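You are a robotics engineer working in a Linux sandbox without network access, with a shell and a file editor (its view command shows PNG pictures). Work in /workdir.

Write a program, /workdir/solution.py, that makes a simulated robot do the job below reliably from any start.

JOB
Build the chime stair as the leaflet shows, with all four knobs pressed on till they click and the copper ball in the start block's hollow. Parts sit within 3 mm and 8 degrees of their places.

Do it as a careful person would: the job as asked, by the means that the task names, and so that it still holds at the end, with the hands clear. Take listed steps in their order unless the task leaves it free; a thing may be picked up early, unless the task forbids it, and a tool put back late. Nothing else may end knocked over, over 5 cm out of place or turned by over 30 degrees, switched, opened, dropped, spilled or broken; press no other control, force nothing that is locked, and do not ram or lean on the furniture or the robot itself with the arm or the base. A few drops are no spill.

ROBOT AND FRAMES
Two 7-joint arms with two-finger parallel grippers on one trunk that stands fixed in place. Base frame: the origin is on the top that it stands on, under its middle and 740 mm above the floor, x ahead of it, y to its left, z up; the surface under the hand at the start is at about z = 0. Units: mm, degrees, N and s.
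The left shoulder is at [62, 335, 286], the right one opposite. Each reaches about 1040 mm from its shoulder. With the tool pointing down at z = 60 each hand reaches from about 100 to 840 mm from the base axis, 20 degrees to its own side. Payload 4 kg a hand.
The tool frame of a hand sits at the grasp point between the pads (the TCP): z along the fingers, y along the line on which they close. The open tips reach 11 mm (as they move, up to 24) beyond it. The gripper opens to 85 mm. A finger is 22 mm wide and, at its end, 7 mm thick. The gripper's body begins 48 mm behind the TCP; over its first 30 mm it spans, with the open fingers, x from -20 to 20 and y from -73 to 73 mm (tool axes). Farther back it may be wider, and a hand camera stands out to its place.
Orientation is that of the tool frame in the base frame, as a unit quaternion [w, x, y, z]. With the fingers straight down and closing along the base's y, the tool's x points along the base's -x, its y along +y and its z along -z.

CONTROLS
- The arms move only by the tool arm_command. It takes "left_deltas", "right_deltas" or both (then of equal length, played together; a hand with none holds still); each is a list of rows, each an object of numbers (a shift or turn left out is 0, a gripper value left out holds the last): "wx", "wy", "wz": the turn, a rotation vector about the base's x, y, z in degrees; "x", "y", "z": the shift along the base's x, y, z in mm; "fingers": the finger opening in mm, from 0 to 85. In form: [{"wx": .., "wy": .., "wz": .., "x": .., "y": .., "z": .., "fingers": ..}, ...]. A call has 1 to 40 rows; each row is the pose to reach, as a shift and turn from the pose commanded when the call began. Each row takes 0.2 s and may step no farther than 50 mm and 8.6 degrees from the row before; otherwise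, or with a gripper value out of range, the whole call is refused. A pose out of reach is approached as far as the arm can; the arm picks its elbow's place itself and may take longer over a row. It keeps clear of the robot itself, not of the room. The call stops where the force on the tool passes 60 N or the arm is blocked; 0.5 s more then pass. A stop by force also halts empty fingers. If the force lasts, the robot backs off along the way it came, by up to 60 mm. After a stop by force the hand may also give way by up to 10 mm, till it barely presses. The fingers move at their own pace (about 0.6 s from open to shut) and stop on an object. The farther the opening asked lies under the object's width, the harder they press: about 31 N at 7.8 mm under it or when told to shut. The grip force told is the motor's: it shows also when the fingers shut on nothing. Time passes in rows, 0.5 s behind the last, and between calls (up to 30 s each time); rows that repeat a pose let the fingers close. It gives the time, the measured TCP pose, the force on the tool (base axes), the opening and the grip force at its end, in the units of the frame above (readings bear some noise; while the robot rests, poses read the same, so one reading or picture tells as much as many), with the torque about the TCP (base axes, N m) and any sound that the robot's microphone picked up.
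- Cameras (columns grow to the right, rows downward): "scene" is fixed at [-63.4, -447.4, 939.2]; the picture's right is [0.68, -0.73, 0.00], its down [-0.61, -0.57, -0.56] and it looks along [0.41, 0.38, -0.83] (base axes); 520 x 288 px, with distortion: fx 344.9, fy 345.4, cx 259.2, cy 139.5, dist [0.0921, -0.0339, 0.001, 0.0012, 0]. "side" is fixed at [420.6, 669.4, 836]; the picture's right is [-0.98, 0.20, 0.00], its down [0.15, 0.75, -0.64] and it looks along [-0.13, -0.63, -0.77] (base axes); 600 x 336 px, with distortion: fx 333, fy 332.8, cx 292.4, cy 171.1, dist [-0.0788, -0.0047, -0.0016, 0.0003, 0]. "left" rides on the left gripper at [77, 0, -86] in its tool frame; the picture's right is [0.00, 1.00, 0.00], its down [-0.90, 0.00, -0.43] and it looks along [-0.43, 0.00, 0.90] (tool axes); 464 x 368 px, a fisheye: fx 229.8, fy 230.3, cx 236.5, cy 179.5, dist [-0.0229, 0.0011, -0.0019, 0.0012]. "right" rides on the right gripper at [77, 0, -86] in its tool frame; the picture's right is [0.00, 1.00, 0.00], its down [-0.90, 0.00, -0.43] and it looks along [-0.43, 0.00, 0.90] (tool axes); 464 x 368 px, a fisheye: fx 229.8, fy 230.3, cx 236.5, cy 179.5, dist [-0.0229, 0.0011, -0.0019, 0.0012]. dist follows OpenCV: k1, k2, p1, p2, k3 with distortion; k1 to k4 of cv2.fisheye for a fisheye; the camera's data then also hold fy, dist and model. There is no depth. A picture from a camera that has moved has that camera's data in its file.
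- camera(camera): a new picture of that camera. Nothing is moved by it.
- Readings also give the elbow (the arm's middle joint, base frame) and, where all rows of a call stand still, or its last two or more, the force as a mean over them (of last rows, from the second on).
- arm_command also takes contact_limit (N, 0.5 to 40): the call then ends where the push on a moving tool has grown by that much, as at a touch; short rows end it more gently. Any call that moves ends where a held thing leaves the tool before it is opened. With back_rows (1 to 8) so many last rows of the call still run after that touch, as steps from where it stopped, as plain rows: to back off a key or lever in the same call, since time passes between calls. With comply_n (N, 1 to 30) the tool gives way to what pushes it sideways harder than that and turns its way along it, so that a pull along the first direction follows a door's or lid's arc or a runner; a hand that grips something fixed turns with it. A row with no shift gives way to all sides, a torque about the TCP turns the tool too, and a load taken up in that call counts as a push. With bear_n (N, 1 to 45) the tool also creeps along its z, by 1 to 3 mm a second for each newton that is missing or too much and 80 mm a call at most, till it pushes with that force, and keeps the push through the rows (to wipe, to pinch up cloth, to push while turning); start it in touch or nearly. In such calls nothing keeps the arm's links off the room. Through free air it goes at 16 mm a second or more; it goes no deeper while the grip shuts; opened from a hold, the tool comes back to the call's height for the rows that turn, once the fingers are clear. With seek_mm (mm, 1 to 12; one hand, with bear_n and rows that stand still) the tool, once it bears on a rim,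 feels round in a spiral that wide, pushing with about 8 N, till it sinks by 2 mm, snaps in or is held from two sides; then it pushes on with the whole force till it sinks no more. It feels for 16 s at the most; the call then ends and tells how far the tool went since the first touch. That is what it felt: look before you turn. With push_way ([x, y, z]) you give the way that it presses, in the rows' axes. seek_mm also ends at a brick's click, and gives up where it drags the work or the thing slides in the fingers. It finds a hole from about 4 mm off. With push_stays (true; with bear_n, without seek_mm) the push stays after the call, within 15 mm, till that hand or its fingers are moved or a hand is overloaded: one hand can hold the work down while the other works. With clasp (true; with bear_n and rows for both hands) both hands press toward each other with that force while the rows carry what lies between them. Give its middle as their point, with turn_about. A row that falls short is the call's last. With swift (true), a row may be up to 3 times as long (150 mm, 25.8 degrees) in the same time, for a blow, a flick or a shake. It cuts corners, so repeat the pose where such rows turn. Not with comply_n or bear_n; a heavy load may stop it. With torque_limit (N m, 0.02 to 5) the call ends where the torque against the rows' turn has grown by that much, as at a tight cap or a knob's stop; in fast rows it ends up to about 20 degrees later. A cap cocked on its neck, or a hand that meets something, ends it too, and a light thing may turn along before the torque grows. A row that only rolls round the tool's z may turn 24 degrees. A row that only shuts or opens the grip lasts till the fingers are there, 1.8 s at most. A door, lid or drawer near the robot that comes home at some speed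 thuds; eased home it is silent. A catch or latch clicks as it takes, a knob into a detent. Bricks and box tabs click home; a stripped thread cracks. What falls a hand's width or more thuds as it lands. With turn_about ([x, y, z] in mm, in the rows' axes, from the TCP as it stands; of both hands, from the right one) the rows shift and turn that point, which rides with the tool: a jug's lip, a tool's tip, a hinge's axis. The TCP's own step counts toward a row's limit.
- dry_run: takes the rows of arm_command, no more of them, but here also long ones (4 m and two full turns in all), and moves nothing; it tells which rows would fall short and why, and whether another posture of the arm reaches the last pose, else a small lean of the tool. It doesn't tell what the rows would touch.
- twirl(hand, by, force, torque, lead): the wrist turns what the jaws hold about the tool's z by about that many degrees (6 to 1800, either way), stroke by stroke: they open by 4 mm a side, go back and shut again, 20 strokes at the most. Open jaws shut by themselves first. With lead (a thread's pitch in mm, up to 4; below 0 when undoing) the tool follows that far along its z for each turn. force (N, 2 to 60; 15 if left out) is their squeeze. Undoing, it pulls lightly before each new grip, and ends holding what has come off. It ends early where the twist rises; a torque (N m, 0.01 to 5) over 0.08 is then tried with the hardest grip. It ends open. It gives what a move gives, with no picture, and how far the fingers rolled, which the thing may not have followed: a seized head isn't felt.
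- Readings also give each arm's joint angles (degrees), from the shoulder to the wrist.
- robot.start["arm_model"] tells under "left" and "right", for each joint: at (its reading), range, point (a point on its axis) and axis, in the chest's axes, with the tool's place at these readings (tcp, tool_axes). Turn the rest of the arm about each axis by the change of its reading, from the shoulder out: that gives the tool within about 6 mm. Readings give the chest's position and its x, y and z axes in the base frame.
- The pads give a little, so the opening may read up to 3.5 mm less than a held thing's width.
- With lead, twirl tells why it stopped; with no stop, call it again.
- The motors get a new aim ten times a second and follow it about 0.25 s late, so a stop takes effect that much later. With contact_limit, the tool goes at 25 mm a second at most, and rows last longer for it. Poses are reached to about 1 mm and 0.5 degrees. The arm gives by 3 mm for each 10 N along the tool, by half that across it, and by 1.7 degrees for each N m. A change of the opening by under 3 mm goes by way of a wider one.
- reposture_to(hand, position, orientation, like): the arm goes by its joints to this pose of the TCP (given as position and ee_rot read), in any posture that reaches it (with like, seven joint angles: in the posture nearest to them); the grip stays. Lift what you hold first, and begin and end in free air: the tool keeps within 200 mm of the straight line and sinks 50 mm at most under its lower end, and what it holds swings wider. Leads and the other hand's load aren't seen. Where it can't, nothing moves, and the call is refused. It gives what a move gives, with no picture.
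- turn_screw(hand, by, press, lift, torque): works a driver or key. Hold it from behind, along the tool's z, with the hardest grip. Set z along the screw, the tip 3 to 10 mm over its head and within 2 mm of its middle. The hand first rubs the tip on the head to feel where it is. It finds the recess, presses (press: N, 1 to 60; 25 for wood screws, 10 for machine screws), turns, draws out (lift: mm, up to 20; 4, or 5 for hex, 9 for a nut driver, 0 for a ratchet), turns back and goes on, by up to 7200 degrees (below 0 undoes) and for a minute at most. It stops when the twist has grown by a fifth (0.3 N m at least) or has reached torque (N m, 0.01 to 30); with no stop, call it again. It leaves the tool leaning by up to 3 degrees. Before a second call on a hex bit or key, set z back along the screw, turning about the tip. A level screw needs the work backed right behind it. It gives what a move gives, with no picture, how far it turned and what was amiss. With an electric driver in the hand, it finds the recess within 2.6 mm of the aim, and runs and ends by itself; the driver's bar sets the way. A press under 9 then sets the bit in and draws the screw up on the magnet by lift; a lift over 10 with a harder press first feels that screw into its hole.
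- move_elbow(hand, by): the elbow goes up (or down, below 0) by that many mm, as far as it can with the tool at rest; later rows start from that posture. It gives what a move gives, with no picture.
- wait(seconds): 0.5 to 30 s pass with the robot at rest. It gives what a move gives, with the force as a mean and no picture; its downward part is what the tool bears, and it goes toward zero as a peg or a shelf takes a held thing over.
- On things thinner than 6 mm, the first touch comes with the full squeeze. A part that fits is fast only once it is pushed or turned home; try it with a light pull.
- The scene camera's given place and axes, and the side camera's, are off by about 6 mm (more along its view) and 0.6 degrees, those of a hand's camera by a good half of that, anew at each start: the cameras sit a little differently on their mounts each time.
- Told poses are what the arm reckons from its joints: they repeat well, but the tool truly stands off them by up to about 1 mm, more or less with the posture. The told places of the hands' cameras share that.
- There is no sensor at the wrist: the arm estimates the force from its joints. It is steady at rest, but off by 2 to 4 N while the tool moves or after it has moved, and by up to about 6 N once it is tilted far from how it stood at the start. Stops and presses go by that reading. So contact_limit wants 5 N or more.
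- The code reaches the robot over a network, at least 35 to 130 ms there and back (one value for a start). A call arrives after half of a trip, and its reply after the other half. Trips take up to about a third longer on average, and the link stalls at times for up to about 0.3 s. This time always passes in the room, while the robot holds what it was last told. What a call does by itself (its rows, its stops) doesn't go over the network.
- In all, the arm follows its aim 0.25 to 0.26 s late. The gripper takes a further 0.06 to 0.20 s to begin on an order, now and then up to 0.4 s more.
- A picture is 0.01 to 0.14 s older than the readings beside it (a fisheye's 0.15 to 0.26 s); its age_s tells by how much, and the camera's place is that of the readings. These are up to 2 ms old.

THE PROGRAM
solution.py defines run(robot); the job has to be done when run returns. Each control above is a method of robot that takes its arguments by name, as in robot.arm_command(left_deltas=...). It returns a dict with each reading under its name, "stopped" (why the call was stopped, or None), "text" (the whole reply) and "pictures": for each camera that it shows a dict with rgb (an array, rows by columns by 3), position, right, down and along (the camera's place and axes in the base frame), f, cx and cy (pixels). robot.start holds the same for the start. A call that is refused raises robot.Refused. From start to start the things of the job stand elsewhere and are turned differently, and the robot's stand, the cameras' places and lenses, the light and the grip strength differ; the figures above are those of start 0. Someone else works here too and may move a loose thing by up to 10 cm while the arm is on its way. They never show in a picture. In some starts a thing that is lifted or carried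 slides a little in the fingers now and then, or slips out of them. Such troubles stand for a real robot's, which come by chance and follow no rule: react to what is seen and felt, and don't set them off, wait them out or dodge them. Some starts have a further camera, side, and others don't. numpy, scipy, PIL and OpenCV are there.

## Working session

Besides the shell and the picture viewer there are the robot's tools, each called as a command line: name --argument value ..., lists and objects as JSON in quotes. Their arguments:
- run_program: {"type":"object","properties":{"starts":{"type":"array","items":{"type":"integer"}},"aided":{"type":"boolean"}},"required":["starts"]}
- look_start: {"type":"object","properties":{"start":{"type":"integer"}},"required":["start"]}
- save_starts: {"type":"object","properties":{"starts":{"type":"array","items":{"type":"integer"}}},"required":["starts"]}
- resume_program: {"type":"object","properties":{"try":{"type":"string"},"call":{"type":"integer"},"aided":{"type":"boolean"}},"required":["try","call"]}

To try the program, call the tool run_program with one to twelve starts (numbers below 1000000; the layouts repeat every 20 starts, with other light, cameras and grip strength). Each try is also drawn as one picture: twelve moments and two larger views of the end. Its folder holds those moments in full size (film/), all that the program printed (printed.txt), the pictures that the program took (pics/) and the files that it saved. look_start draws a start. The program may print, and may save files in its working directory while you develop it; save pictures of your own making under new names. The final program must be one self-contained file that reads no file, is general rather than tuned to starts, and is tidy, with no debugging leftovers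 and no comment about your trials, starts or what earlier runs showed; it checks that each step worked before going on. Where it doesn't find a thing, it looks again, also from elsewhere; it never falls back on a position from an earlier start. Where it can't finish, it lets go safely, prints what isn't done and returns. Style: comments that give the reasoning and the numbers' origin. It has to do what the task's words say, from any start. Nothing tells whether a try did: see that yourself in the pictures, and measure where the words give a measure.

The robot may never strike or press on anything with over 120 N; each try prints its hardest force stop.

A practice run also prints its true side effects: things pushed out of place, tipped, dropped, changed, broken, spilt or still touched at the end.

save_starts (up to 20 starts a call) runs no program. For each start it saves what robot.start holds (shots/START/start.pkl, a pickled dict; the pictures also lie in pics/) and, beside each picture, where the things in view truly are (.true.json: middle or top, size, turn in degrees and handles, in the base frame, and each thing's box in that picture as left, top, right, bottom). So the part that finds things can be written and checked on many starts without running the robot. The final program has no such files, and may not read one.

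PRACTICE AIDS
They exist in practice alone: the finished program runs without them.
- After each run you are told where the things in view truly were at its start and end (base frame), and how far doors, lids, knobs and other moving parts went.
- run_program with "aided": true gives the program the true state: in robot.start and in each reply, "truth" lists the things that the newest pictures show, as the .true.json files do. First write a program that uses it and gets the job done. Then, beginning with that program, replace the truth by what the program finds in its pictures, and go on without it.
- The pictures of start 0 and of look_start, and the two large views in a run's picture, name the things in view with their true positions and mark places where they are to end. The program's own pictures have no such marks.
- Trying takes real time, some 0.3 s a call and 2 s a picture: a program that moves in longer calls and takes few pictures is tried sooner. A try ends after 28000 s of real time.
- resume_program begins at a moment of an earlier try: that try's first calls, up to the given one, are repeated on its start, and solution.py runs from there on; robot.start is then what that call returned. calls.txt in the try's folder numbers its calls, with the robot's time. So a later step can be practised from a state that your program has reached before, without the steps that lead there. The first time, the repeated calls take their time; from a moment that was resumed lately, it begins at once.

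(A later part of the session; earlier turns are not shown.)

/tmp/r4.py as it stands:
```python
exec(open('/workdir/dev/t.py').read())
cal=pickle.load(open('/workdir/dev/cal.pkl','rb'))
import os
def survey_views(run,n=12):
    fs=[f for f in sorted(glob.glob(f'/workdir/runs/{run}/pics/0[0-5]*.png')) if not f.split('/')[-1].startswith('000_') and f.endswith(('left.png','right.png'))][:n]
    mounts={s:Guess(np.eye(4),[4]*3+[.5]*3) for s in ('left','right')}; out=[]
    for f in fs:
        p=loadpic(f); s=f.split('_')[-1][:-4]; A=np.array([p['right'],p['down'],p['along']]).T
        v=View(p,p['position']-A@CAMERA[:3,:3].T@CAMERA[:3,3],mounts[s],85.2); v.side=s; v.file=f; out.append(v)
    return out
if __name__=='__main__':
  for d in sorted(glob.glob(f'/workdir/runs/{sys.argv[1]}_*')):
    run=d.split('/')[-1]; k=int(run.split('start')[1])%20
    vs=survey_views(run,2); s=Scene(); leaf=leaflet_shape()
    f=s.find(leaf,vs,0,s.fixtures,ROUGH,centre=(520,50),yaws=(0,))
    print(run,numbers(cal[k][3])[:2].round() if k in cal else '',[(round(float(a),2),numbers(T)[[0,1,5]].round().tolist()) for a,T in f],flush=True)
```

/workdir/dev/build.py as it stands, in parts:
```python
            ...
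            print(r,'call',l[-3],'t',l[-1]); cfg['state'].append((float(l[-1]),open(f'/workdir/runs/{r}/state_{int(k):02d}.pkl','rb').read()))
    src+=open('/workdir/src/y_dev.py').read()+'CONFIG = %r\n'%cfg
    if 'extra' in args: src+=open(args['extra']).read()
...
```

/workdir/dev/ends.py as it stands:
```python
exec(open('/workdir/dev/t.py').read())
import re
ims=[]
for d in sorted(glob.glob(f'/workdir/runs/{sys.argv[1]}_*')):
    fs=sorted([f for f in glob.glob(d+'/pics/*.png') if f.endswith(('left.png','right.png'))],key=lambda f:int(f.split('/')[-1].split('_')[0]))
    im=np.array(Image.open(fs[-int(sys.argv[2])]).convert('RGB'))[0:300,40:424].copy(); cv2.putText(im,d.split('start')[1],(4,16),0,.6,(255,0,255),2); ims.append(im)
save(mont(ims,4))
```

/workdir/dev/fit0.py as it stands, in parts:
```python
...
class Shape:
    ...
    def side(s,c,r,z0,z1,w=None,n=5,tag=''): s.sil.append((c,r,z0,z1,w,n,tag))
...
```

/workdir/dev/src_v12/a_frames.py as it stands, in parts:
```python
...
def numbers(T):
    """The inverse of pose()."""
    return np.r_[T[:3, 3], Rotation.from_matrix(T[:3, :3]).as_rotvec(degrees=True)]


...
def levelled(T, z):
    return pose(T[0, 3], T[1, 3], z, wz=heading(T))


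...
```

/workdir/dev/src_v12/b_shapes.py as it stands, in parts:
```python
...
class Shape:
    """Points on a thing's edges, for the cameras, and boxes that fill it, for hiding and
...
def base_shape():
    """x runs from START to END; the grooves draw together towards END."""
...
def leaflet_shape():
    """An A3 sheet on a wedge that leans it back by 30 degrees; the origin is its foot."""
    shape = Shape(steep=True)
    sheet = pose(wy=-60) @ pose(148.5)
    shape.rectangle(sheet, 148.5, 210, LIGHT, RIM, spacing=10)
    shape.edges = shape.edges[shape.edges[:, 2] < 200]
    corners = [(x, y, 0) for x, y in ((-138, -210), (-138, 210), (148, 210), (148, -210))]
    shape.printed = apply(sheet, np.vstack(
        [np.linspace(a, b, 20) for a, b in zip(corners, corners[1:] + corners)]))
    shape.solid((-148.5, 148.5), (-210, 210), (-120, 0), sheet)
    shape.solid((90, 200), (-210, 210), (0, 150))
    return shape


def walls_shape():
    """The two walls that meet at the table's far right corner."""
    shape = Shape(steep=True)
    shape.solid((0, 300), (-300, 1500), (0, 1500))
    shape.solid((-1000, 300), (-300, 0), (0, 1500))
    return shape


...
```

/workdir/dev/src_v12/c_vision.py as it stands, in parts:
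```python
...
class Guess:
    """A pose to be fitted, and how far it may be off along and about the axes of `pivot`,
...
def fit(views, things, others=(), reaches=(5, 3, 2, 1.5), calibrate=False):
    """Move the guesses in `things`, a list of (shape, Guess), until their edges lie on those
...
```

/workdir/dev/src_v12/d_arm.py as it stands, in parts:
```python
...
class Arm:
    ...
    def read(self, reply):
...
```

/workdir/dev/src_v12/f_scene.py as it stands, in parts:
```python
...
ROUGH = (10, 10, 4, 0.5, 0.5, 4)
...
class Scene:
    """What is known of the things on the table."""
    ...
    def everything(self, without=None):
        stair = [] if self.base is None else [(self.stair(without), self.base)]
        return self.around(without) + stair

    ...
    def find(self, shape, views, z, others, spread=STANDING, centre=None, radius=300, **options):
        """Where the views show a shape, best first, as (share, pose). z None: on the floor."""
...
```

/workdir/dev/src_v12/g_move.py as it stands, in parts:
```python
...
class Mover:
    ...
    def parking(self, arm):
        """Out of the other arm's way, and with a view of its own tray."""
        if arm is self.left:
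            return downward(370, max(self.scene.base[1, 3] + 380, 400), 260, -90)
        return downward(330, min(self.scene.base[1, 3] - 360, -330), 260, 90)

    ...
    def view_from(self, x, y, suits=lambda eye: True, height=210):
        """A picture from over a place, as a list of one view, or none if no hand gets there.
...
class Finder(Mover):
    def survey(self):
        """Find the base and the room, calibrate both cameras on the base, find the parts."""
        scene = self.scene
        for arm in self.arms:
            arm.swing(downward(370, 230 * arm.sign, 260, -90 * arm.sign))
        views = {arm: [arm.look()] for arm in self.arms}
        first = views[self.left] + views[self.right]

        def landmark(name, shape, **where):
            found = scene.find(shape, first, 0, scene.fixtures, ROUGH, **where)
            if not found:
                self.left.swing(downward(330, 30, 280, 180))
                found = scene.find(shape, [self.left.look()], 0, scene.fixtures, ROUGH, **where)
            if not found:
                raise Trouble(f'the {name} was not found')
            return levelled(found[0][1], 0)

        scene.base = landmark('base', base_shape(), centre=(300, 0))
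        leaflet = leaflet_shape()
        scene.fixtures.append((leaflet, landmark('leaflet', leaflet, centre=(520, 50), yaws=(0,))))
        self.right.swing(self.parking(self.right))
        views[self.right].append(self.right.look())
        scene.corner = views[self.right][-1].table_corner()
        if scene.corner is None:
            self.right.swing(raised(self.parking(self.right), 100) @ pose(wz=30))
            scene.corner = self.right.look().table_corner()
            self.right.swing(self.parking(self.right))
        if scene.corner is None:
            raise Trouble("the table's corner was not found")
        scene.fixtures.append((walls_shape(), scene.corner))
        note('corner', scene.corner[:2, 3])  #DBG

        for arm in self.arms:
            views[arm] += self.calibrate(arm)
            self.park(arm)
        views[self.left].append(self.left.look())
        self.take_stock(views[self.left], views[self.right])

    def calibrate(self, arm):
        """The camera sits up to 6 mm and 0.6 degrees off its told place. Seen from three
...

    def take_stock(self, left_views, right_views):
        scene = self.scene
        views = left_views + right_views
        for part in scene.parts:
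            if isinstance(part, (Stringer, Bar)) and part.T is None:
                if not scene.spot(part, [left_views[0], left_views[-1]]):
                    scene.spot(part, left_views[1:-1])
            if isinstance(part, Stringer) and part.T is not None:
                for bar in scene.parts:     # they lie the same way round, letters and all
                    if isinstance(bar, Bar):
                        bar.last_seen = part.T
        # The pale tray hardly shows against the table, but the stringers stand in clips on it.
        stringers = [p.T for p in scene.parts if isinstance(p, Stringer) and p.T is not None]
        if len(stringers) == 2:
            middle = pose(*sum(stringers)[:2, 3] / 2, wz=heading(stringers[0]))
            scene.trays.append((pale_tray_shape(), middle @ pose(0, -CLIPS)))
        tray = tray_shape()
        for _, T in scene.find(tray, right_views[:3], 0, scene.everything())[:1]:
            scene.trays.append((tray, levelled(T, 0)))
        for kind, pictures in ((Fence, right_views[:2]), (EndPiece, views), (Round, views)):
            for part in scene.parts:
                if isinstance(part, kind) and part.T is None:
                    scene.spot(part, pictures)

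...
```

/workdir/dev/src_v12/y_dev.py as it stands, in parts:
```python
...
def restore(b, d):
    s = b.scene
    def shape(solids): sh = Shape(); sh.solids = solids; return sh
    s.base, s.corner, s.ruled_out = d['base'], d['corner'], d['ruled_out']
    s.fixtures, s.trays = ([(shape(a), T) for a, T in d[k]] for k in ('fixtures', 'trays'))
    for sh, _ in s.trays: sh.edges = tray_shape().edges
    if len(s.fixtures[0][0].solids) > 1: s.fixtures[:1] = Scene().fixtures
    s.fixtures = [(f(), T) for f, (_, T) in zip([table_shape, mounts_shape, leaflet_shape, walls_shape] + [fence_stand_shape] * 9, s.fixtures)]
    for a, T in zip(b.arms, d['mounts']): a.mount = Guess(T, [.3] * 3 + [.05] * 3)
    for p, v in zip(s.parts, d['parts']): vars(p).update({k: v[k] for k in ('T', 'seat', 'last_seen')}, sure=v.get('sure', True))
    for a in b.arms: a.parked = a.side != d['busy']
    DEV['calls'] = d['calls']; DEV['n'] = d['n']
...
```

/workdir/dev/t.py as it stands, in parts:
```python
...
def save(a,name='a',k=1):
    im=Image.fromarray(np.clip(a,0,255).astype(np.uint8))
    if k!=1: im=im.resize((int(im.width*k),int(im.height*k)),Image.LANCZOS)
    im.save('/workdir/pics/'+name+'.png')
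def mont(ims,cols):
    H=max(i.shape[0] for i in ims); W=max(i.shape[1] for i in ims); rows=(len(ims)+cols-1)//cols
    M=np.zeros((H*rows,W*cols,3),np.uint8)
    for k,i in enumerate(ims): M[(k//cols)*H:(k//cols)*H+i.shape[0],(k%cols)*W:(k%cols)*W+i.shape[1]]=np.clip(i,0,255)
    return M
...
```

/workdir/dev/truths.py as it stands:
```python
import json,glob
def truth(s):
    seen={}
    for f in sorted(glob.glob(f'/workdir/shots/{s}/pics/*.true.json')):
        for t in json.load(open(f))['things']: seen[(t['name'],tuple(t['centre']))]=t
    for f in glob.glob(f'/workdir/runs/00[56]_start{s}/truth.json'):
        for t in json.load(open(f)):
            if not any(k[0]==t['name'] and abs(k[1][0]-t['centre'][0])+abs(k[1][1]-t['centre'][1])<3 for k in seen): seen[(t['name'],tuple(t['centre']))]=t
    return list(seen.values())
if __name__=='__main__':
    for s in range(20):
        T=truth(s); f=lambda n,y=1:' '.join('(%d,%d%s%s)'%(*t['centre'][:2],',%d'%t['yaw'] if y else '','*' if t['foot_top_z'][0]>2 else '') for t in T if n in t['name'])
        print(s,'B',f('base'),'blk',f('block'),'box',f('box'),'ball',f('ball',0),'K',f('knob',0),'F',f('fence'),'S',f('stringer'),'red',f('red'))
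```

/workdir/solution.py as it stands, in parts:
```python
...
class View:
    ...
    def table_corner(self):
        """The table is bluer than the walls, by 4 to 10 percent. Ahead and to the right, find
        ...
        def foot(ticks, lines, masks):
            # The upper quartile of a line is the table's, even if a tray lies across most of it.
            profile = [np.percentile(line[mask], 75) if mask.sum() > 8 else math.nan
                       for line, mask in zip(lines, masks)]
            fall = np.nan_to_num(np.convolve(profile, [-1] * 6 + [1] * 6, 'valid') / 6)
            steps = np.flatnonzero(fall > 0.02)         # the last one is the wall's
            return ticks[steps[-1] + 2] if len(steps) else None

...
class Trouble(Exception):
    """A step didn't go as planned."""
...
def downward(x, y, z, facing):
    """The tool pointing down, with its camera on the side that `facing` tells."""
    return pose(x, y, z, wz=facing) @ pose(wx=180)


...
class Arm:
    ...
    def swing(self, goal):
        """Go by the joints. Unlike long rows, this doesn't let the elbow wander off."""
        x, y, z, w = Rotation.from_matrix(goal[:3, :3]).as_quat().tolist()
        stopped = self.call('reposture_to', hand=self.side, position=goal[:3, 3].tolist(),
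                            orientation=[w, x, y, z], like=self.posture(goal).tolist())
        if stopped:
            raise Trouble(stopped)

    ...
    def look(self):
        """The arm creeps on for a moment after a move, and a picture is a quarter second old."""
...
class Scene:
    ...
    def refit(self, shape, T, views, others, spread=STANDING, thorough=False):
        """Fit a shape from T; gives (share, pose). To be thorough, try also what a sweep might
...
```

```bash
cd /workdir && cat > /tmp/r5.py <<'E'
exec(open('/tmp/r4.py').read().split("if __name__")[0])
def calibrated(run):
    vs=survey_views(run,10); s=Scene()
    names=[v.file.split('/')[-1][:-4] for v in vs]
    if [v.side[0] for v in vs]!=list('lrrlllrrrl'): print(run,'odd',names); return None
    base=levelled(s.find(base_shape(),vs[:2],0,s.fixtures,ROUGH,centre=(300,0))[0][1],0)
    for sub in (vs[3:6],vs[6:9]):
        g=Guess(base,(10,10,.01,.01,.01,3)); sh,=fit(sub,[(base_shape(),g)],reaches=(12,10,8,5,3,2,1.5,1.5),calibrate=True); base=g.T
        if sh<.75: print('cal',sh)
    s.base=base
    return s,vs
if __name__=='__main__':
  for d in sorted(glob.glob(f'/workdir/runs/{sys.argv[1]}_*')):
    run=d.split('/')[-1]; k=int(run.split('start')[1])%20
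    r=calibrated(run)
    if r is None: continue
    s,vs=r; leaf=leaflet_shape(); t=time.time()
    f=s.find(leaf,vs,0,s.everything(),(10,10,.5,.15,.15,4),centre=(520,50),yaws=(0,))
    print(run,'%.0fs'%(time.time()-t),numbers(cal[k][3])[:2].round() if k in cal else '',[(round(float(a),2),numbers(T)[[0,1,5]].round().tolist()) for a,T in f[:4]],flush=True)
E
(python3 /tmp/r5.py 021 > /tmp/o1 &  python3 /tmp/r5.py 019 > /tmp/o2; wait); cat /tmp/o1 /tmp/o2
```

```text
021_start112 3s  [(0.85, [544.0, -10.0, 0.0]), (0.6, [544.0, 41.0, -0.0]), (0.6, [545.0, -39.0, -0.0]), (0.55, [545.0, -67.0, 0.0])]
021_start113 2s [536.  80.] [(0.81, [535.0, 78.0, -1.0]), (0.52, [537.0, 66.0, -0.0])]
021_start114 2s  [(0.83, [530.0, -55.0, 0.0]), (0.6, [531.0, -197.0, 0.0]), (0.6, [531.0, -172.0, -0.0]), (0.59, [531.0, -98.0, 0.0])]
021_start115 2s  [(0.78, [528.0, 94.0, 0.0])]
021_start116 2s [540. 113.] [(0.84, [542.0, 112.0, 1.0]), (0.66, [541.0, 197.0, 0.0]), (0.63, [541.0, 165.0, 0.0]), (0.62, [541.0, 220.0, 0.0])]
021_start117 3s [ 531. -107.] [(0.83, [529.0, -97.0, -1.0]), (0.63, [529.0, -189.0, -0.0]), (0.62, [530.0, -55.0, -0.0]), (0.61, [530.0, 4.0, -1.0])]
021_start118 2s [493.  20.] [(0.82, [490.0, 20.0, -0.0]), (0.6, [773.0, 88.0, 1.0]), (0.59, [491.0, 131.0, -0.0]), (0.58, [491.0, 72.0, 0.0])]
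021_start119 2s [ 530. -104.] [(0.8, [530.0, -103.0, 0.0]), (0.67, [530.0, -53.0, -0.0]), (0.66, [531.0, 5.0, -0.0]), (0.65, [531.0, -30.0, -0.0])]
021_start120 2s [539.  11.] [(0.76, [539.0, 12.0, 0.0]), (0.54, [538.0, 182.0, 0.0])]
021_start121 2s [538. -13.] [(0.87, [536.0, -16.0, -0.0]), (0.63, [537.0, -48.0, -0.0]), (0.62, [537.0, 34.0, -0.0]), (0.62, [537.0, 7.0, -0.0])]
021_start122 2s [542. -57.] [(0.84, [542.0, -57.0, -1.0]), (0.59, [542.0, -94.0, -1.0]), (0.59, [543.0, -33.0, -1.0]), (0.57, [542.0, -125.0, -1.0])]
021_start123 3s [536. -16.] [(0.68, [535.0, -18.0, 1.0]), (0.59, [746.0, 349.0, 0.0]), (0.55, [746.0, 305.0, -0.0]), (0.5, [535.0, 7.0, 1.0])]
019_start100 3s [539.  11.] [(0.78, [539.0, 12.0, 1.0])]
019_start101 3s [538. -13.] [(0.86, [538.0, -15.0, -0.0]), (0.63, [537.0, -53.0, -0.0]), (0.61, [537.0, 18.0, -0.0]), (0.6, [537.0, -80.0, -0.0])]
019_start102 2s [542. -57.] [(0.81, [542.0, -57.0, -1.0]), (0.53, [543.0, -97.0, -1.0]), (0.53, [543.0, -31.0, -1.0])]
019_start103 2s [536. -16.] [(0.7, [536.0, -16.0, 1.0])]
019_start104 3s [533. -74.] [(0.64, [532.0, -73.0, -0.0]), (0.5, [532.0, -215.0, -1.0])]
019_start105 3s [485. -48.] [(0.87, [483.0, -49.0, -1.0]), (0.57, [760.0, -47.0, 1.0]), (0.53, [482.0, -162.0, -1.0]), (0.53, [485.0, -24.0, -1.0])]
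019_start106 3s  [(0.76, [478.0, -56.0, -0.0]), (0.6, [478.0, -4.0, 0.0]), (0.58, [478.0, 115.0, -0.0]), (0.57, [478.0, -20.0, 0.0])]
019_start107 3s [534. -21.] [(0.79, [531.0, -23.0, -0.0]), (0.57, [533.0, 87.0, -0.0]), (0.52, [533.0, -62.0, -0.0]), (0.52, [533.0, 28.0, -0.0])]
019_start108 2s [483.  23.] [(0.77, [484.0, 30.0, 2.0]), (0.64, [486.0, 14.0, 2.0]), (0.57, [484.0, 75.0, 2.0]), (0.56, [482.0, 133.0, 2.0])]
019_start109 2s [531.  97.] [(0.87, [529.0, 96.0, 1.0]), (0.62, [529.0, 59.0, 0.0]), (0.62, [530.0, 118.0, 0.0]), (0.62, [529.0, 184.0, 0.0])]
019_start110 2s [537. 194.] [(0.75, [537.0, 192.0, 1.0]), (0.64, [537.0, 214.0, 1.0]), (0.61, [536.0, 245.0, 1.0]), (0.59, [535.0, 303.0, 1.0])]
019_start111 2s  [(0.72, [531.0, 196.0, 0.0]), (0.61, [530.0, 170.0, 0.0]), (0.6, [530.0, 223.0, 0.0]), (0.6, [530.0, 155.0, 0.0])]
```

```bash
cd /workdir && cat > /tmp/v.py <<'E'
exec(open('/workdir/dev/t.py').read())
ims=[]
for d in sorted(glob.glob('/workdir/runs/%s_*'%sys.argv[1])):
    fs=sorted(glob.glob(d+'/film/*.png')); a,b=(np.array(Image.open(f).convert('RGB')) for f in (fs[0],fs[-1]))
    im=((a.astype(float)+b)/2).astype(np.uint8); im=cv2.resize(im,(480,300),interpolation=cv2.INTER_AREA); cv2.putText(im,d.split('start')[1],(4,16),0,.6,(255,0,255),2); ims.append(im)
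save(mont(ims,4),name=sys.argv[2])
E
python3 /tmp/v.py 021 b; python3 /tmp/v.py 019 c; python3 dev/ends.py 021 2
```

```text
(no output)
```

View /workdir/pics/b.png

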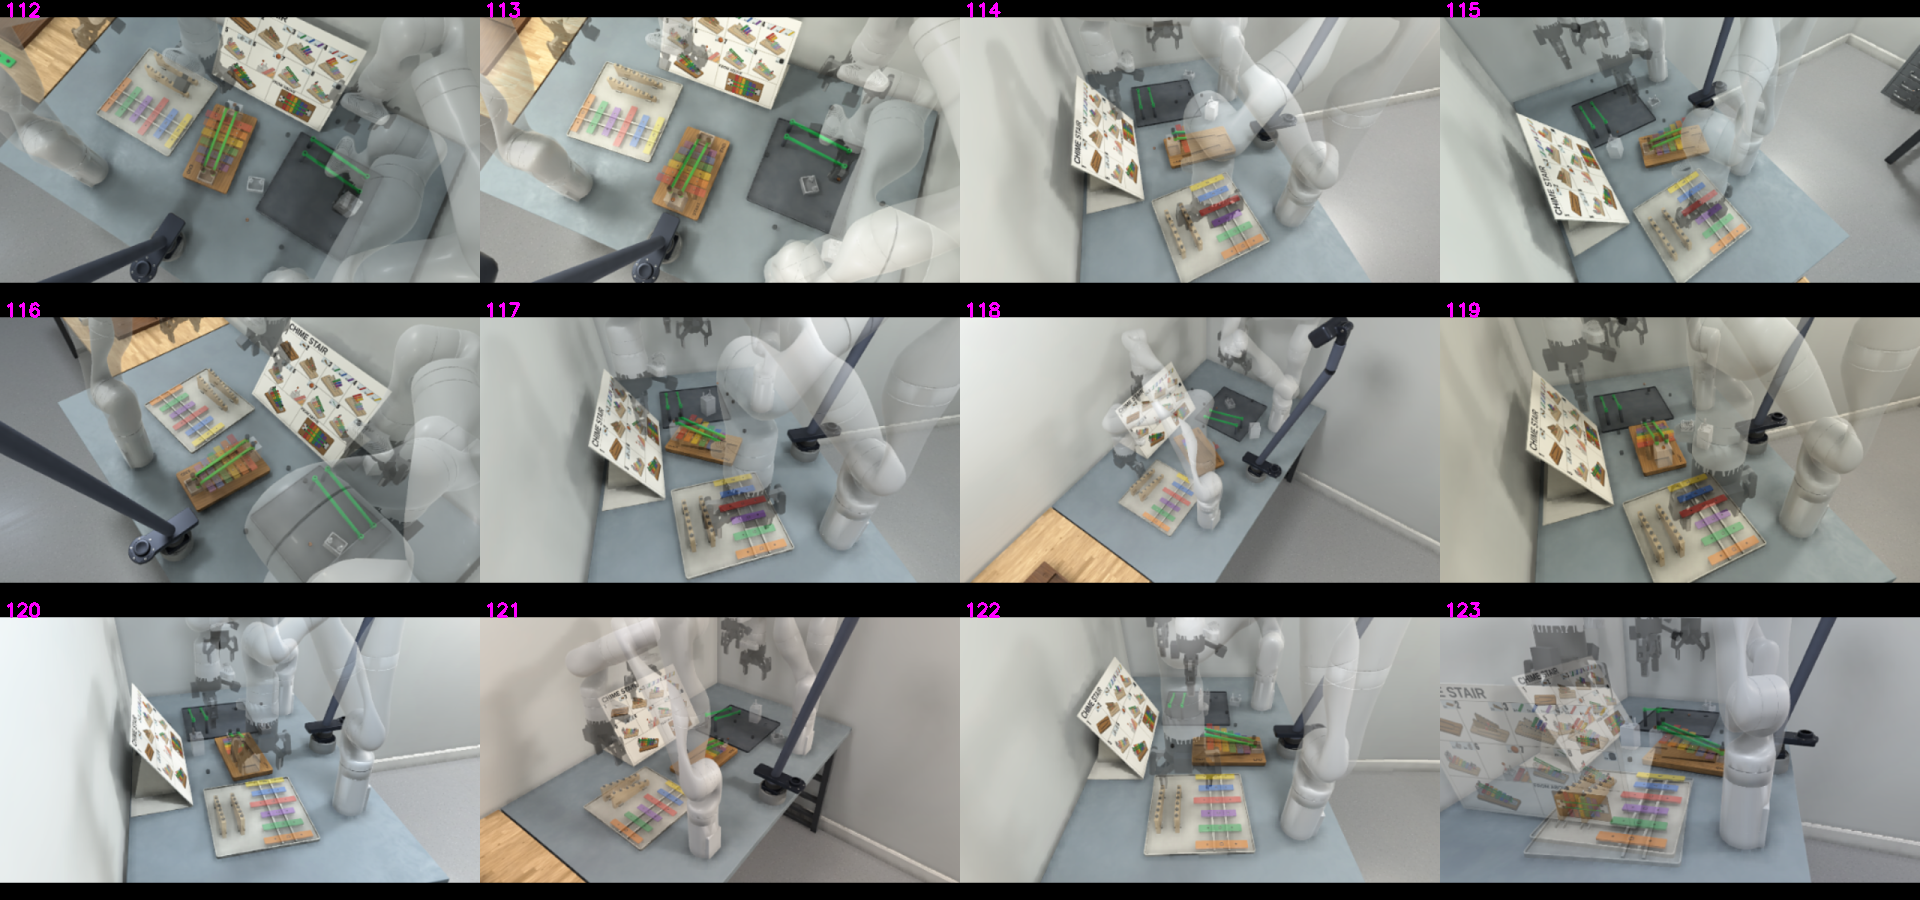

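View /workdir/pics/a.png

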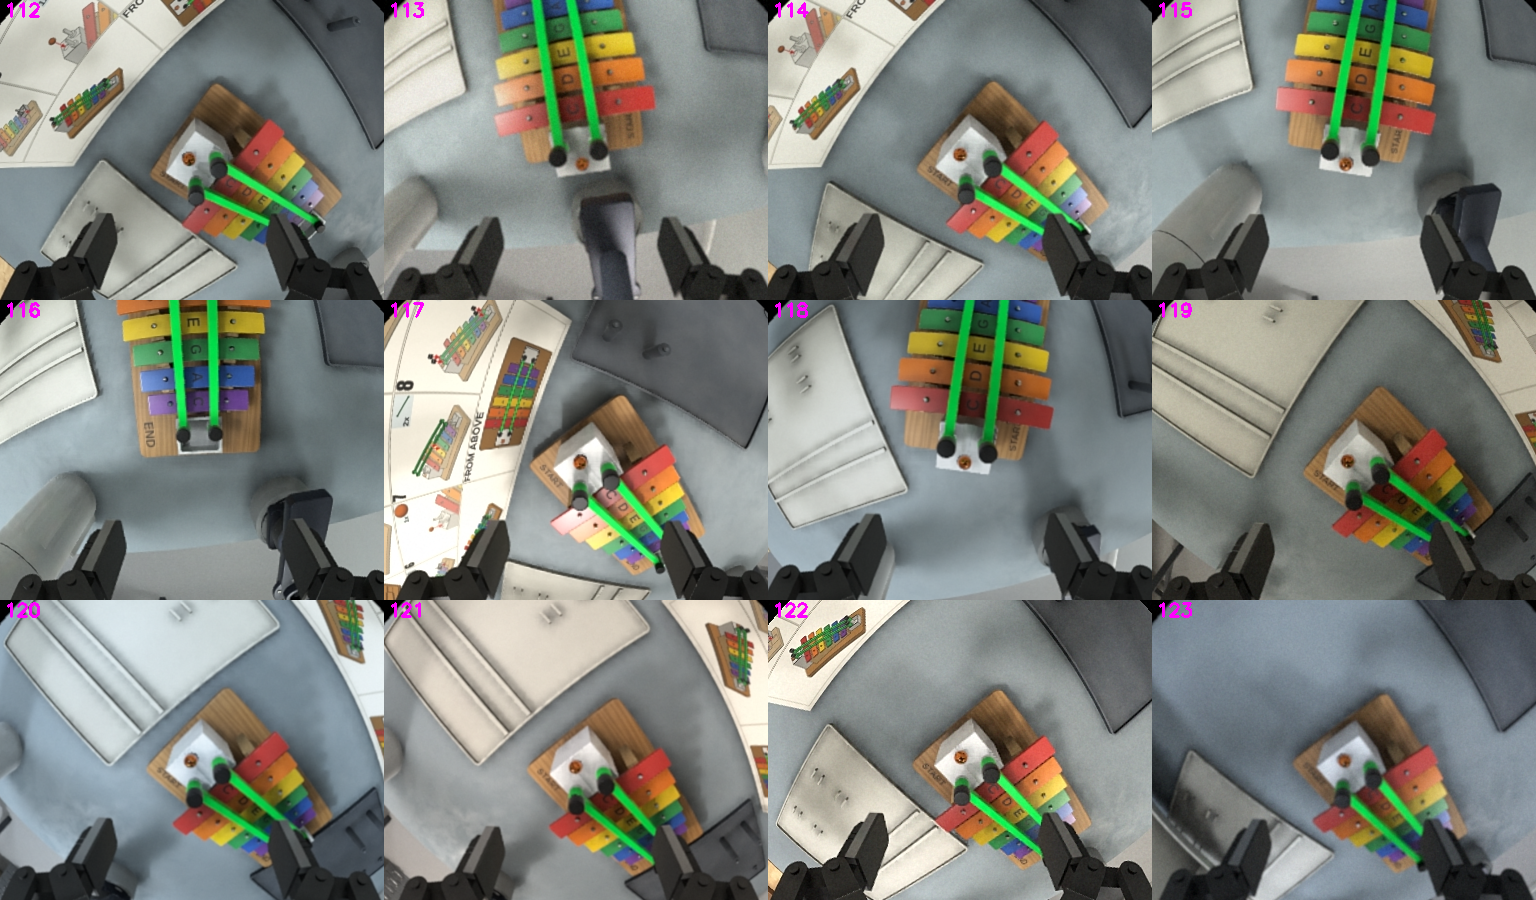

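```bash
cd /workdir && cp solution.py dev/solution_v12_final.py && grep -n "printed\|fixtures\[" src/*.py; cat dev/ed.py; python3 - <<'E'
import re
p='/workdir/src/g_move.py'; s=open(p).read()
a=s.index("        first = views[self.left] + views[self.right]\n"); b=s.index("        self.right.swing(self.parking(self.right))\n        views[self.right].append")
s=s[:a]+'''        shape, where = base_shape(), (0, scene.fixtures, ROUGH, (300, 0))
        found = scene.find(shape, views[self.left] + views[self.right], *where)
        if not found:
            self.left.swing(downward(330, 30, 280, 180))
            found = scene.find(shape, [self.left.look()], *where)
        if not found:
            raise Trouble('the base was not found')
        scene.base = levelled(found[0][1], 0)
'''+s[b:]
s=s.replace('''        views[self.left].append(self.left.look())
        self.take_stock(views[self.left], views[self.right])
''','''        views[self.left].append(self.left.look())
        self.find_leaflet(views[self.left] + views[self.right])
        self.take_stock(views[self.left], views[self.right])
''')
s=s.replace('''    def take_stock(self, left_views, right_views):
''','''    def find_leaflet(self, views):
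        """It stands at the far wall, beyond where the hands have been so far. Its foot matches
        anywhere along itself and its sides are white on white, so it takes many views, and
        calibrated ones, to tell where it ends."""
        scene, shape, others = self.scene, leaflet_shape(), self.scene.everything()
        for y in (None, -150, 150):
            if y is not None:
                views = self.view_from(300, scene.base[1, 3] + y, height=280)
            found = scene.find(shape, views, 0, others, centre=(520, 50), yaws=(0,))
            if found:
                _, T = scene.refit(shape, found[0][1], views, others, thorough=True)
                scene.fixtures.append((shape, levelled(T, 0)))
                return
        raise Trouble('the leaflet was not found')

    def take_stock(self, left_views, right_views):
''')
open(p,'w').write(s)
p='/workdir/src/b_shapes.py'; s=open(p).read()
s=s.replace('''the origin is its foot."""
    shape = Shape(steep=True)''','''the origin is its foot."""
    shape = Shape(long=Y, steep=True)''')
open(p,'w').write(s)
p='/workdir/src/y_dev.py'; s=open(p).read()
s=s.replace("[table_shape, mounts_shape, leaflet_shape, walls_shape]","[table_shape, mounts_shape, walls_shape, leaflet_shape]")
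open(p,'w').write(s)
E
grep -n "class Finder" -A62 src/g_move.py; sed -n 15,35p src/b_shapes.py
cat > /tmp/r6.py <<'E'
exec(open('/tmp/r5.py').read().split("if __name__")[0].replace("split(\"if __name__\")","split('if __na'+'me__')"))
E
cat > /tmp/r6.py <<'E'
exec(open('/tmp/r4.py').read().split("if __name__")[0])
exec('def calibrated'+open('/tmp/r5.py').read().split('def calibrated')[1].split("if __name__")[0])
for d in sorted(sum([glob.glob(f'/workdir/runs/{a}_*') for a in sys.argv[1:]],[])):
    run=d.split('/')[-1]; k=int(run.split('start')[1])%20
    r=calibrated(run)
    if r is None: continue
    s,vs=r; t=time.time(); s.corner=vs[2].table_corner(); s.fixtures.append((walls_shape(),s.corner))
    b=Finder.__new__(Finder); b.scene=s; got=[]; f0=s.find
    def spy(*a,**k): r=f0(*a,**k); got.append(r); return r
    s.find=spy; b.find_leaflet(vs)
    print(run,'%.0fs'%(time.time()-t),k,numbers(cal[k][3])[:2].round() if k in cal else '','->',numbers(s.fixtures[-1][1])[[0,1,5]].round(),'wall gap',round(s.corner[0,3]-s.fixtures[-1][1][0,3]),[(round(float(a),2),numbers(T)[[0,1]].round().tolist()) for a,T in got[0][:3]],flush=True)
E
ls runs | cut -c1-3 | sort | uniq -c | tail -12 | tr '\n' ' '
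(python3 /tmp/r6.py 021 018 016 > /tmp/o1 2>&1 &  python3 /tmp/r6.py 019 020 017 > /tmp/o2 2>&1; wait); cat /tmp/o1 /tmp/o2
```

```text
src/b_shapes.py:30:        self.printed = None                 # points round an area that bears pictures of parts
src/b_shapes.py:298:    shape.printed = apply(sheet, np.vstack(
src/c_vision.py:172:            if shape.printed is not None:
src/c_vision.py:173:                cv2.fillPoly(view.free, [self.project(apply(T, shape.printed)).astype(np.int32)], 0)
src/y_dev.py:33:    if len(s.fixtures[0][0].solids) > 1: s.fixtures[:1] = Scene().fixtures
def sub(p,a,b,c=1):
    p='/workdir/src/'+p; s=open(p).read(); assert a in s,(p,a[:80]); open(p,'w').write(s.replace(a,b,c))
def between(p,a,z,b):
    p='/workdir/src/'+p; s=open(p).read(); i=s.index(a); j=s.index(z,i) if z else len(s); open(p,'w').write(s[:i]+b+s[j:])
145:class Finder(Mover):
146-    def survey(self):
147-        """Find the base and the room, calibrate both cameras on the base, find the parts."""
148-        scene = self.scene
149-        for arm in self.arms:
150-            arm.swing(downward(370, 230 * arm.sign, 260, -90 * arm.sign))
151-        views = {arm: [arm.look()] for arm in self.arms}
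152-        shape, where = base_shape(), (0, scene.fixtures, ROUGH, (300, 0))
153-        found = scene.find(shape, views[self.left] + views[self.right], *where)
154-        if not found:
155-            self.left.swing(downward(330, 30, 280, 180))
156-            found = scene.find(shape, [self.left.look()], *where)
157-        if not found:
158-            raise Trouble('the base was not found')
159-        scene.base = levelled(found[0][1], 0)
160-        self.right.swing(self.parking(self.right))
161-        views[self.right].append(self.right.look())
162-        scene.corner = views[self.right][-1].table_corner()
163-        if scene.corner is None:
164-            self.right.swing(raised(self.parking(self.right), 100) @ pose(wz=30))
165-            scene.corner = self.right.look().table_corner()
166-            self.right.swing(self.parking(self.right))
167-        if scene.corner is None:
168-            raise Trouble("the table's corner was not found")
169-        scene.fixtures.append((walls_shape(), scene.corner))
170-        note('corner', scene.corner[:2, 3])  #DBG
171-
172-        for arm in self.arms:
173-            views[arm] += self.calibrate(arm)
174-            self.park(arm)
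175-        views[self.left].append(self.left.look())
176-        self.find_leaflet(views[self.left] + views[self.right])
177-        self.take_stock(views[self.left], views[self.right])
178-
179-    def calibrate(self, arm):
180-        """The camera sits up to 6 mm and 0.6 degrees off its told place. Seen from three
181-        sides, the base shows by how much. If they disagree, the base has been moved."""
182-        scene, shape = self.scene, base_shape()
183-        for _ in range(3):
184-            x, y = scene.base[:2, 3]
185-            out, views = bearing(scene.base[:3, 3] - arm.shoulder), []
186-            for turn in (-115, 0, 115):
187-                self.travel(arm, downward(x, y, 165, out + turn * arm.sign), 85)
188-                views.append(arm.look())
189-            base = Guess(scene.base, (10, 10, 0.01, 0.01, 0.01, 3))
190-            share, = fit(views, [(shape, base)], reaches=(12, 10, 8, 5, 3, 2, 1.5, 1.5),
191-                         calibrate=True)
192-            note('calibrated', share, numbers(arm.mount.T), numbers(base.T))  #DBG
193-            if share > 0.75:
194-                scene.base = base.T
195-                return views
196-            arm.mount.frame = arm.mount.prior
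197-            for _, T in scene.find(shape, [arm.look()], 0, scene.fixtures, ROUGH)[:1]:
198-                scene.base = levelled(T, 0)
199-        raise Trouble('the cameras could not be calibrated on the base')
200-
201-    def find_leaflet(self, views):
202-        """It stands at the far wall, beyond where the hands have been so far. Its foot matches
203-        anywhere along itself and its sides are white on white, so it takes many views, and
204-        calibrated ones, to tell where it ends."""
205-        scene, shape, others = self.scene, leaflet_shape(), self.scene.everything()
206-        for y in (None, -150, 150):
207-            if y is not None:


class Shape:
    """Points on a thing's edges, for the cameras, and boxes that fill it, for hiding and
    for collisions. The origin is under its middle. It looks the same after `period` degrees."""

    def __init__(self, period=360, convex=False, long=None, steep=False):
        self.period = period
        self.long = long                    # its long axis, if it is longer than the fingers open
        self.convex = convex                # if so, it can't hide an edge that faces the camera
        self.edges = np.zeros((0, 13))      # point, face's normal, neighbour's normal, tint, kind
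        self.solids = []                    # (pose, half sizes)
        self.hue = None                     # in degrees, where only its colour tells it from others
        self.black = False                  # if so, that tells it from a shadow
        self.steep = steep                  # if so, nothing can come to rest on it
        self.printed = None                 # points round an area that bears pictures of parts

    def dot(self, point, face, neighbour, tint, kind):
        self.edges = np.vstack([self.edges, np.r_[point, face, neighbour, tint, kind]])

    def line(self, a, b, face, neighbour, tint, kind, spacing=3.0):
      1 010      12 011       6 012       6 013      12 014      12 015      12 016      12 017      12 018      12 019       8 020      12 021 016_start76 3s 16 [540. 113.] -> [541. 113.   1.] wall gap 194 [(0.76, [542.0, 113.0])]
016_start77 3s 17 [ 531. -107.] -> [ 528. -105.    0.] wall gap 207 [(0.89, [529.0, -106.0]), (0.68, [528.0, -54.0]), (0.66, [528.0, -31.0])]
016_start78 3s 18 [493.  20.] -> [491.  20.  -0.] wall gap 194 [(0.85, [492.0, 20.0]), (0.62, [492.0, 71.0]), (0.62, [493.0, 129.0])]
016_start79 3s 19 [ 530. -104.] -> [ 528. -105.   -0.] wall gap 207 [(0.91, [529.0, -105.0]), (0.66, [530.0, -53.0]), (0.65, [530.0, 5.0])]
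016_start80 3s 0 [539.  11.] -> [540.  13.   0.] wall gap 195 [(0.68, [539.0, 17.0]), (0.55, [541.0, 4.0]), (0.5, [540.0, 183.0])]
016_start81 3s 1 [538. -13.] -> [535. -15.  -0.] wall gap 200 [(0.9, [536.0, -15.0]), (0.62, [537.0, -53.0]), (0.58, [536.0, -78.0])]
016_start82 3s 2 [542. -57.] -> [540. -55.  -0.] wall gap 190 [(0.85, [543.0, -55.0]), (0.58, [541.0, -97.0]), (0.57, [542.0, -21.0])]
016_start83 3s 3 [536. -16.] -> [535. -17.   1.] wall gap 200 [(0.84, [536.0, -16.0]), (0.52, [537.0, -45.0])]
016_start84 3s 4 [533. -74.] -> [533. -74.  -1.] wall gap 202 [(0.75, [534.0, -73.0]), (0.59, [535.0, -22.0]), (0.57, [536.0, 13.0])]
016_start85 3s 5 [485. -48.] -> [484. -49.  -1.] wall gap 201 [(0.82, [485.0, -48.0]), (0.64, [484.0, -65.0]), (0.63, [482.0, -159.0])]
016_start86 3s 6  -> [478. -55.   0.] wall gap 207 [(0.89, [479.0, -55.0]), (0.66, [480.0, -162.0]), (0.65, [479.0, -4.0])]
016_start87 3s 7 [534. -21.] -> [533. -23.  -0.] wall gap 202 [(0.82, [534.0, -23.0]), (0.61, [535.0, -65.0]), (0.6, [534.0, -99.0])]
018_start80 3s 0 [539.  11.] -> [540.  12.   0.] wall gap 195 [(0.72, [541.0, 12.0])]
018_start81 3s 1 [538. -13.] -> [535. -15.  -0.] wall gap 200 [(0.89, [536.0, -15.0]), (0.61, [537.0, 7.0]), (0.6, [537.0, -79.0])]
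018_start82 3s 2 [542. -57.] -> [540. -55.  -1.] wall gap 190 [(0.83, [542.0, -55.0]), (0.59, [541.0, -91.0]), (0.58, [541.0, -112.0])]
018_start83 3s 3 [536. -16.] -> [534. -17.   1.] wall gap 201 [(0.8, [536.0, -16.0]), (0.51, [537.0, -45.0])]
018_start88 3s 8 [483.  23.] -> [484.  22.   2.] wall gap 201 [(0.71, [486.0, 23.0]), (0.53, [487.0, -15.0]), (0.52, [484.0, 75.0])]
018_start90 3s 10 [537. 194.] -> [534. 192.   1.] wall gap 196 [(0.9, [536.0, 191.0]), (0.74, [535.0, 222.0]), (0.72, [535.0, 244.0])]
018_start91 3s 11  -> [528. 196.   0.] wall gap 207 [(0.88, [530.0, 194.0]), (0.69, [530.0, 225.0]), (0.67, [530.0, 246.0])]
018_start93 3s 13 [536.  80.] -> [536.  78.  -0.] wall gap 199 [(0.78, [537.0, 78.0]), (0.57, [537.0, 116.0]), (0.56, [537.0, 131.0])]
018_start96 3s 16 [540. 113.] -> [541. 112.   1.] wall gap 194 [(0.84, [542.0, 112.0]), (0.61, [541.0, 165.0]), (0.6, [540.0, 196.0])]
018_start97 3s 17 [ 531. -107.] -> [ 528. -106.   -0.] wall gap 207 [(0.83, [529.0, -98.0]), (0.63, [529.0, 4.0]), (0.6, [529.0, -32.0])]
018_start98 3s 18 [493.  20.] -> [492.  20.   0.] wall gap 193 [(0.78, [491.0, 18.0]), (0.58, [492.0, 71.0]), (0.58, [492.0, 107.0])]
018_start99 3s 19 [ 530. -104.] -> [528. -96.  -0.] wall gap 207 [(0.84, [528.0, -111.0]), (0.79, [529.0, -96.0]), (0.68, [529.0, -168.0])]
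021_start112 3s 12  -> [542. -10.   0.] wall gap 193 [(0.85, [544.0, -10.0]), (0.59, [545.0, -39.0]), (0.58, [544.0, 41.0])]
021_start113 3s 13 [536.  80.] -> [533.  77.  -1.] wall gap 202 [(0.82, [534.0, 78.0]), (0.51, [537.0, 65.0])]
021_start114 3s 14  -> [529. -56.   0.] wall gap 206 [(0.84, [530.0, -56.0]), (0.61, [531.0, -197.0]), (0.6, [531.0, -172.0])]
021_start115 3s 15  -> [527.  94.   0.] wall gap 208 [(0.78, [528.0, 94.0])]
021_start116 3s 16 [540. 113.] -> [541. 112.   1.] wall gap 194 [(0.85, [542.0, 112.0]), (0.66, [541.0, 197.0]), (0.63, [541.0, 165.0])]
021_start117 3s 17 [ 531. -107.] -> [ 529. -105.   -0.] wall gap 206 [(0.83, [529.0, -97.0]), (0.63, [529.0, -189.0]), (0.61, [530.0, -55.0])]
021_start118 3s 18 [493.  20.] -> [489.  20.  -0.] wall gap 196 [(0.83, [490.0, 20.0]), (0.59, [491.0, 131.0]), (0.58, [491.0, 72.0])]
021_start119 3s 19 [ 530. -104.] -> [ 529. -104.    0.] wall gap 206 [(0.8, [530.0, -103.0]), (0.67, [531.0, -52.0]), (0.66, [531.0, 5.0])]
021_start120 3s 0 [539.  11.] -> [537.  12.   0.] wall gap 198 [(0.76, [539.0, 12.0]), (0.54, [538.0, 182.0])]
021_start121 3s 1 [538. -13.] -> [535. -16.  -0.] wall gap 200 [(0.87, [536.0, -16.0]), (0.63, [537.0, -48.0]), (0.62, [537.0, 34.0])]
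021_start122 3s 2 [542. -57.] -> [541. -57.  -1.] wall gap 194 [(0.84, [542.0, -57.0]), (0.59, [542.0, -94.0]), (0.58, [543.0, -33.0])]
021_start123 3s 3 [536. -16.] -> [536. -15.   1.] wall gap 199 [(0.69, [535.0, -18.0])]
017_start88 3s 8 [483.  23.] -> [485.  22.   2.] wall gap 200 [(0.72, [486.0, 14.0]), (0.68, [486.0, 31.0]), (0.53, [487.0, -13.0])]
017_start89 3s 9 [531.  97.] -> [528.  95.   0.] wall gap 207 [(0.83, [529.0, 95.0]), (0.5, [530.0, 59.0])]
017_start90 3s 10 [537. 194.] -> [534. 192.   1.] wall gap 201 [(0.89, [535.0, 191.0]), (0.75, [536.0, 217.0]), (0.73, [535.0, 243.0])]
017_start91 3s 11  -> [528. 196.   0.] wall gap 207 [(0.87, [530.0, 195.0]), (0.67, [530.0, 226.0]), (0.66, [530.0, 247.0])]
017_start92 3s 12  -> [543.  -9.  -0.] wall gap 192 [(0.89, [545.0, -9.0]), (0.61, [545.0, 101.0]), (0.58, [545.0, 42.0])]
017_start93 3s 13 [536.  80.] -> [536.  78.  -0.] wall gap 199 [(0.84, [537.0, 78.0]), (0.59, [537.0, 185.0]), (0.58, [537.0, 131.0])]
017_start94 3s 14  -> [527. -56.  -0.] wall gap 208 [(0.9, [528.0, -56.0]), (0.51, [530.0, -168.0]), (0.51, [530.0, -198.0])]
017_start95 3s 15  -> [529.  94.   0.] wall gap 206 [(0.81, [530.0, 94.0]), (0.59, [532.0, 184.0]), (0.59, [531.0, 160.0])]
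017_start96 3s 16 [540. 113.] -> [541. 112.   1.] wall gap 194 [(0.84, [542.0, 112.0]), (0.62, [540.0, 165.0]), (0.6, [540.0, 196.0])]
017_start97 3s 17 [ 531. -107.] -> [ 528. -106.   -0.] wall gap 207 [(0.83, [529.0, -106.0]), (0.64, [529.0, -55.0]), (0.62, [529.0, -134.0])]
017_start98 3s 18 [493.  20.] -> [492.  21.  -0.] wall gap 193 [(0.74, [491.0, 18.0]), (0.56, [492.0, 72.0]), (0.55, [492.0, 130.0])]
017_start99 3s 19 [ 530. -104.] -> [527. -98.   0.] wall gap 208 [(0.83, [528.0, -110.0]), (0.64, [529.0, -167.0]), (0.64, [530.0, -213.0])]
019_start100 3s 0 [539.  11.] -> [538.  12.   0.] wall gap 197 [(0.78, [539.0, 12.0])]
019_start101 3s 1 [538. -13.] -> [537. -16.  -0.] wall gap 198 [(0.86, [538.0, -15.0]), (0.62, [537.0, -52.0]), (0.59, [537.0, -80.0])]
019_start102 3s 2 [542. -57.] -> [541. -57.  -0.] wall gap 194 [(0.81, [543.0, -57.0]), (0.53, [543.0, -97.0]), (0.53, [543.0, -31.0])]
019_start103 3s 3 [536. -16.] -> [535. -16.   1.] wall gap 200 [(0.7, [536.0, -16.0])]
019_start104 3s 4 [533. -74.] -> [531. -72.  -0.] wall gap 209 [(0.67, [532.0, -73.0]), (0.51, [739.0, 295.0])]
019_start105 3s 5 [485. -48.] -> [482. -49.  -1.] wall gap 203 [(0.87, [483.0, -49.0]), (0.53, [482.0, -162.0]), (0.52, [485.0, -23.0])]
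019_start106 3s 6  -> [477. -55.   0.] wall gap 208 [(0.77, [478.0, -56.0]), (0.6, [478.0, -4.0]), (0.58, [478.0, 115.0])]
019_start107 3s 7 [534. -21.] -> [530. -23.  -0.] wall gap 200 [(0.8, [531.0, -23.0]), (0.57, [533.0, 87.0]), (0.52, [533.0, 28.0])]
019_start108 3s 8 [483.  23.] -> [484.  31.   2.] wall gap 201 [(0.78, [484.0, 30.0]), (0.63, [486.0, 14.0]), (0.58, [482.0, 133.0])]
019_start109 3s 9 [531.  97.] -> [528.  96.   0.] wall gap 207 [(0.87, [529.0, 96.0]), (0.62, [529.0, 58.0]), (0.61, [530.0, 118.0])]
019_start110 3s 10 [537. 194.] -> [536. 193.   1.] wall gap 199 [(0.76, [537.0, 192.0]), (0.64, [537.0, 214.0]), (0.62, [536.0, 244.0])]
019_start111 3s 11  -> [530. 197.   0.] wall gap 205 [(0.73, [531.0, 197.0]), (0.6, [530.0, 223.0]), (0.6, [530.0, 156.0])]
020_start32 3s 12  -> [543.  -8.  -0.] wall gap 192 [(0.74, [545.0, -8.0]), (0.52, [546.0, 44.0]), (0.51, [546.0, -40.0])]
020_start33 3s 13 [536.  80.] -> [535.  77.  -0.] wall gap 195 [(0.78, [537.0, 77.0])]
020_start34 3s 14  -> [530. -55.  -0.] wall gap 205 [(0.82, [531.0, -55.0]), (0.7, [544.0, -53.0]), (0.53, [531.0, -167.0])]
020_start35 3s 15  -> [530.  96.   1.] wall gap 205 [(0.71, [528.0, 100.0]), (0.56, [530.0, 179.0]), (0.55, [530.0, 266.0])]
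020_start36 3s 16 [540. 113.] -> [538. 112.   0.] wall gap 197 [(0.81, [540.0, 112.0]), (0.51, [540.0, 196.0]), (0.51, [540.0, 178.0])]
020_start37 3s 17 [ 531. -107.] -> [528. -96.  -0.] wall gap 207 [(0.82, [529.0, -96.0]), (0.8, [528.0, -109.0]), (0.65, [530.0, -54.0])]
020_start38 3s 18 [493.  20.] -> [490.  20.  -0.] wall gap 195 [(0.7, [489.0, 25.0]), (0.69, [492.0, 11.0]), (0.56, [491.0, 69.0])]
020_start39 3s 19 [ 530. -104.] -> [ 528. -106.   -0.] wall gap 207 [(0.9, [529.0, -106.0]), (0.68, [529.0, -55.0]), (0.66, [529.0, 3.0])]
```

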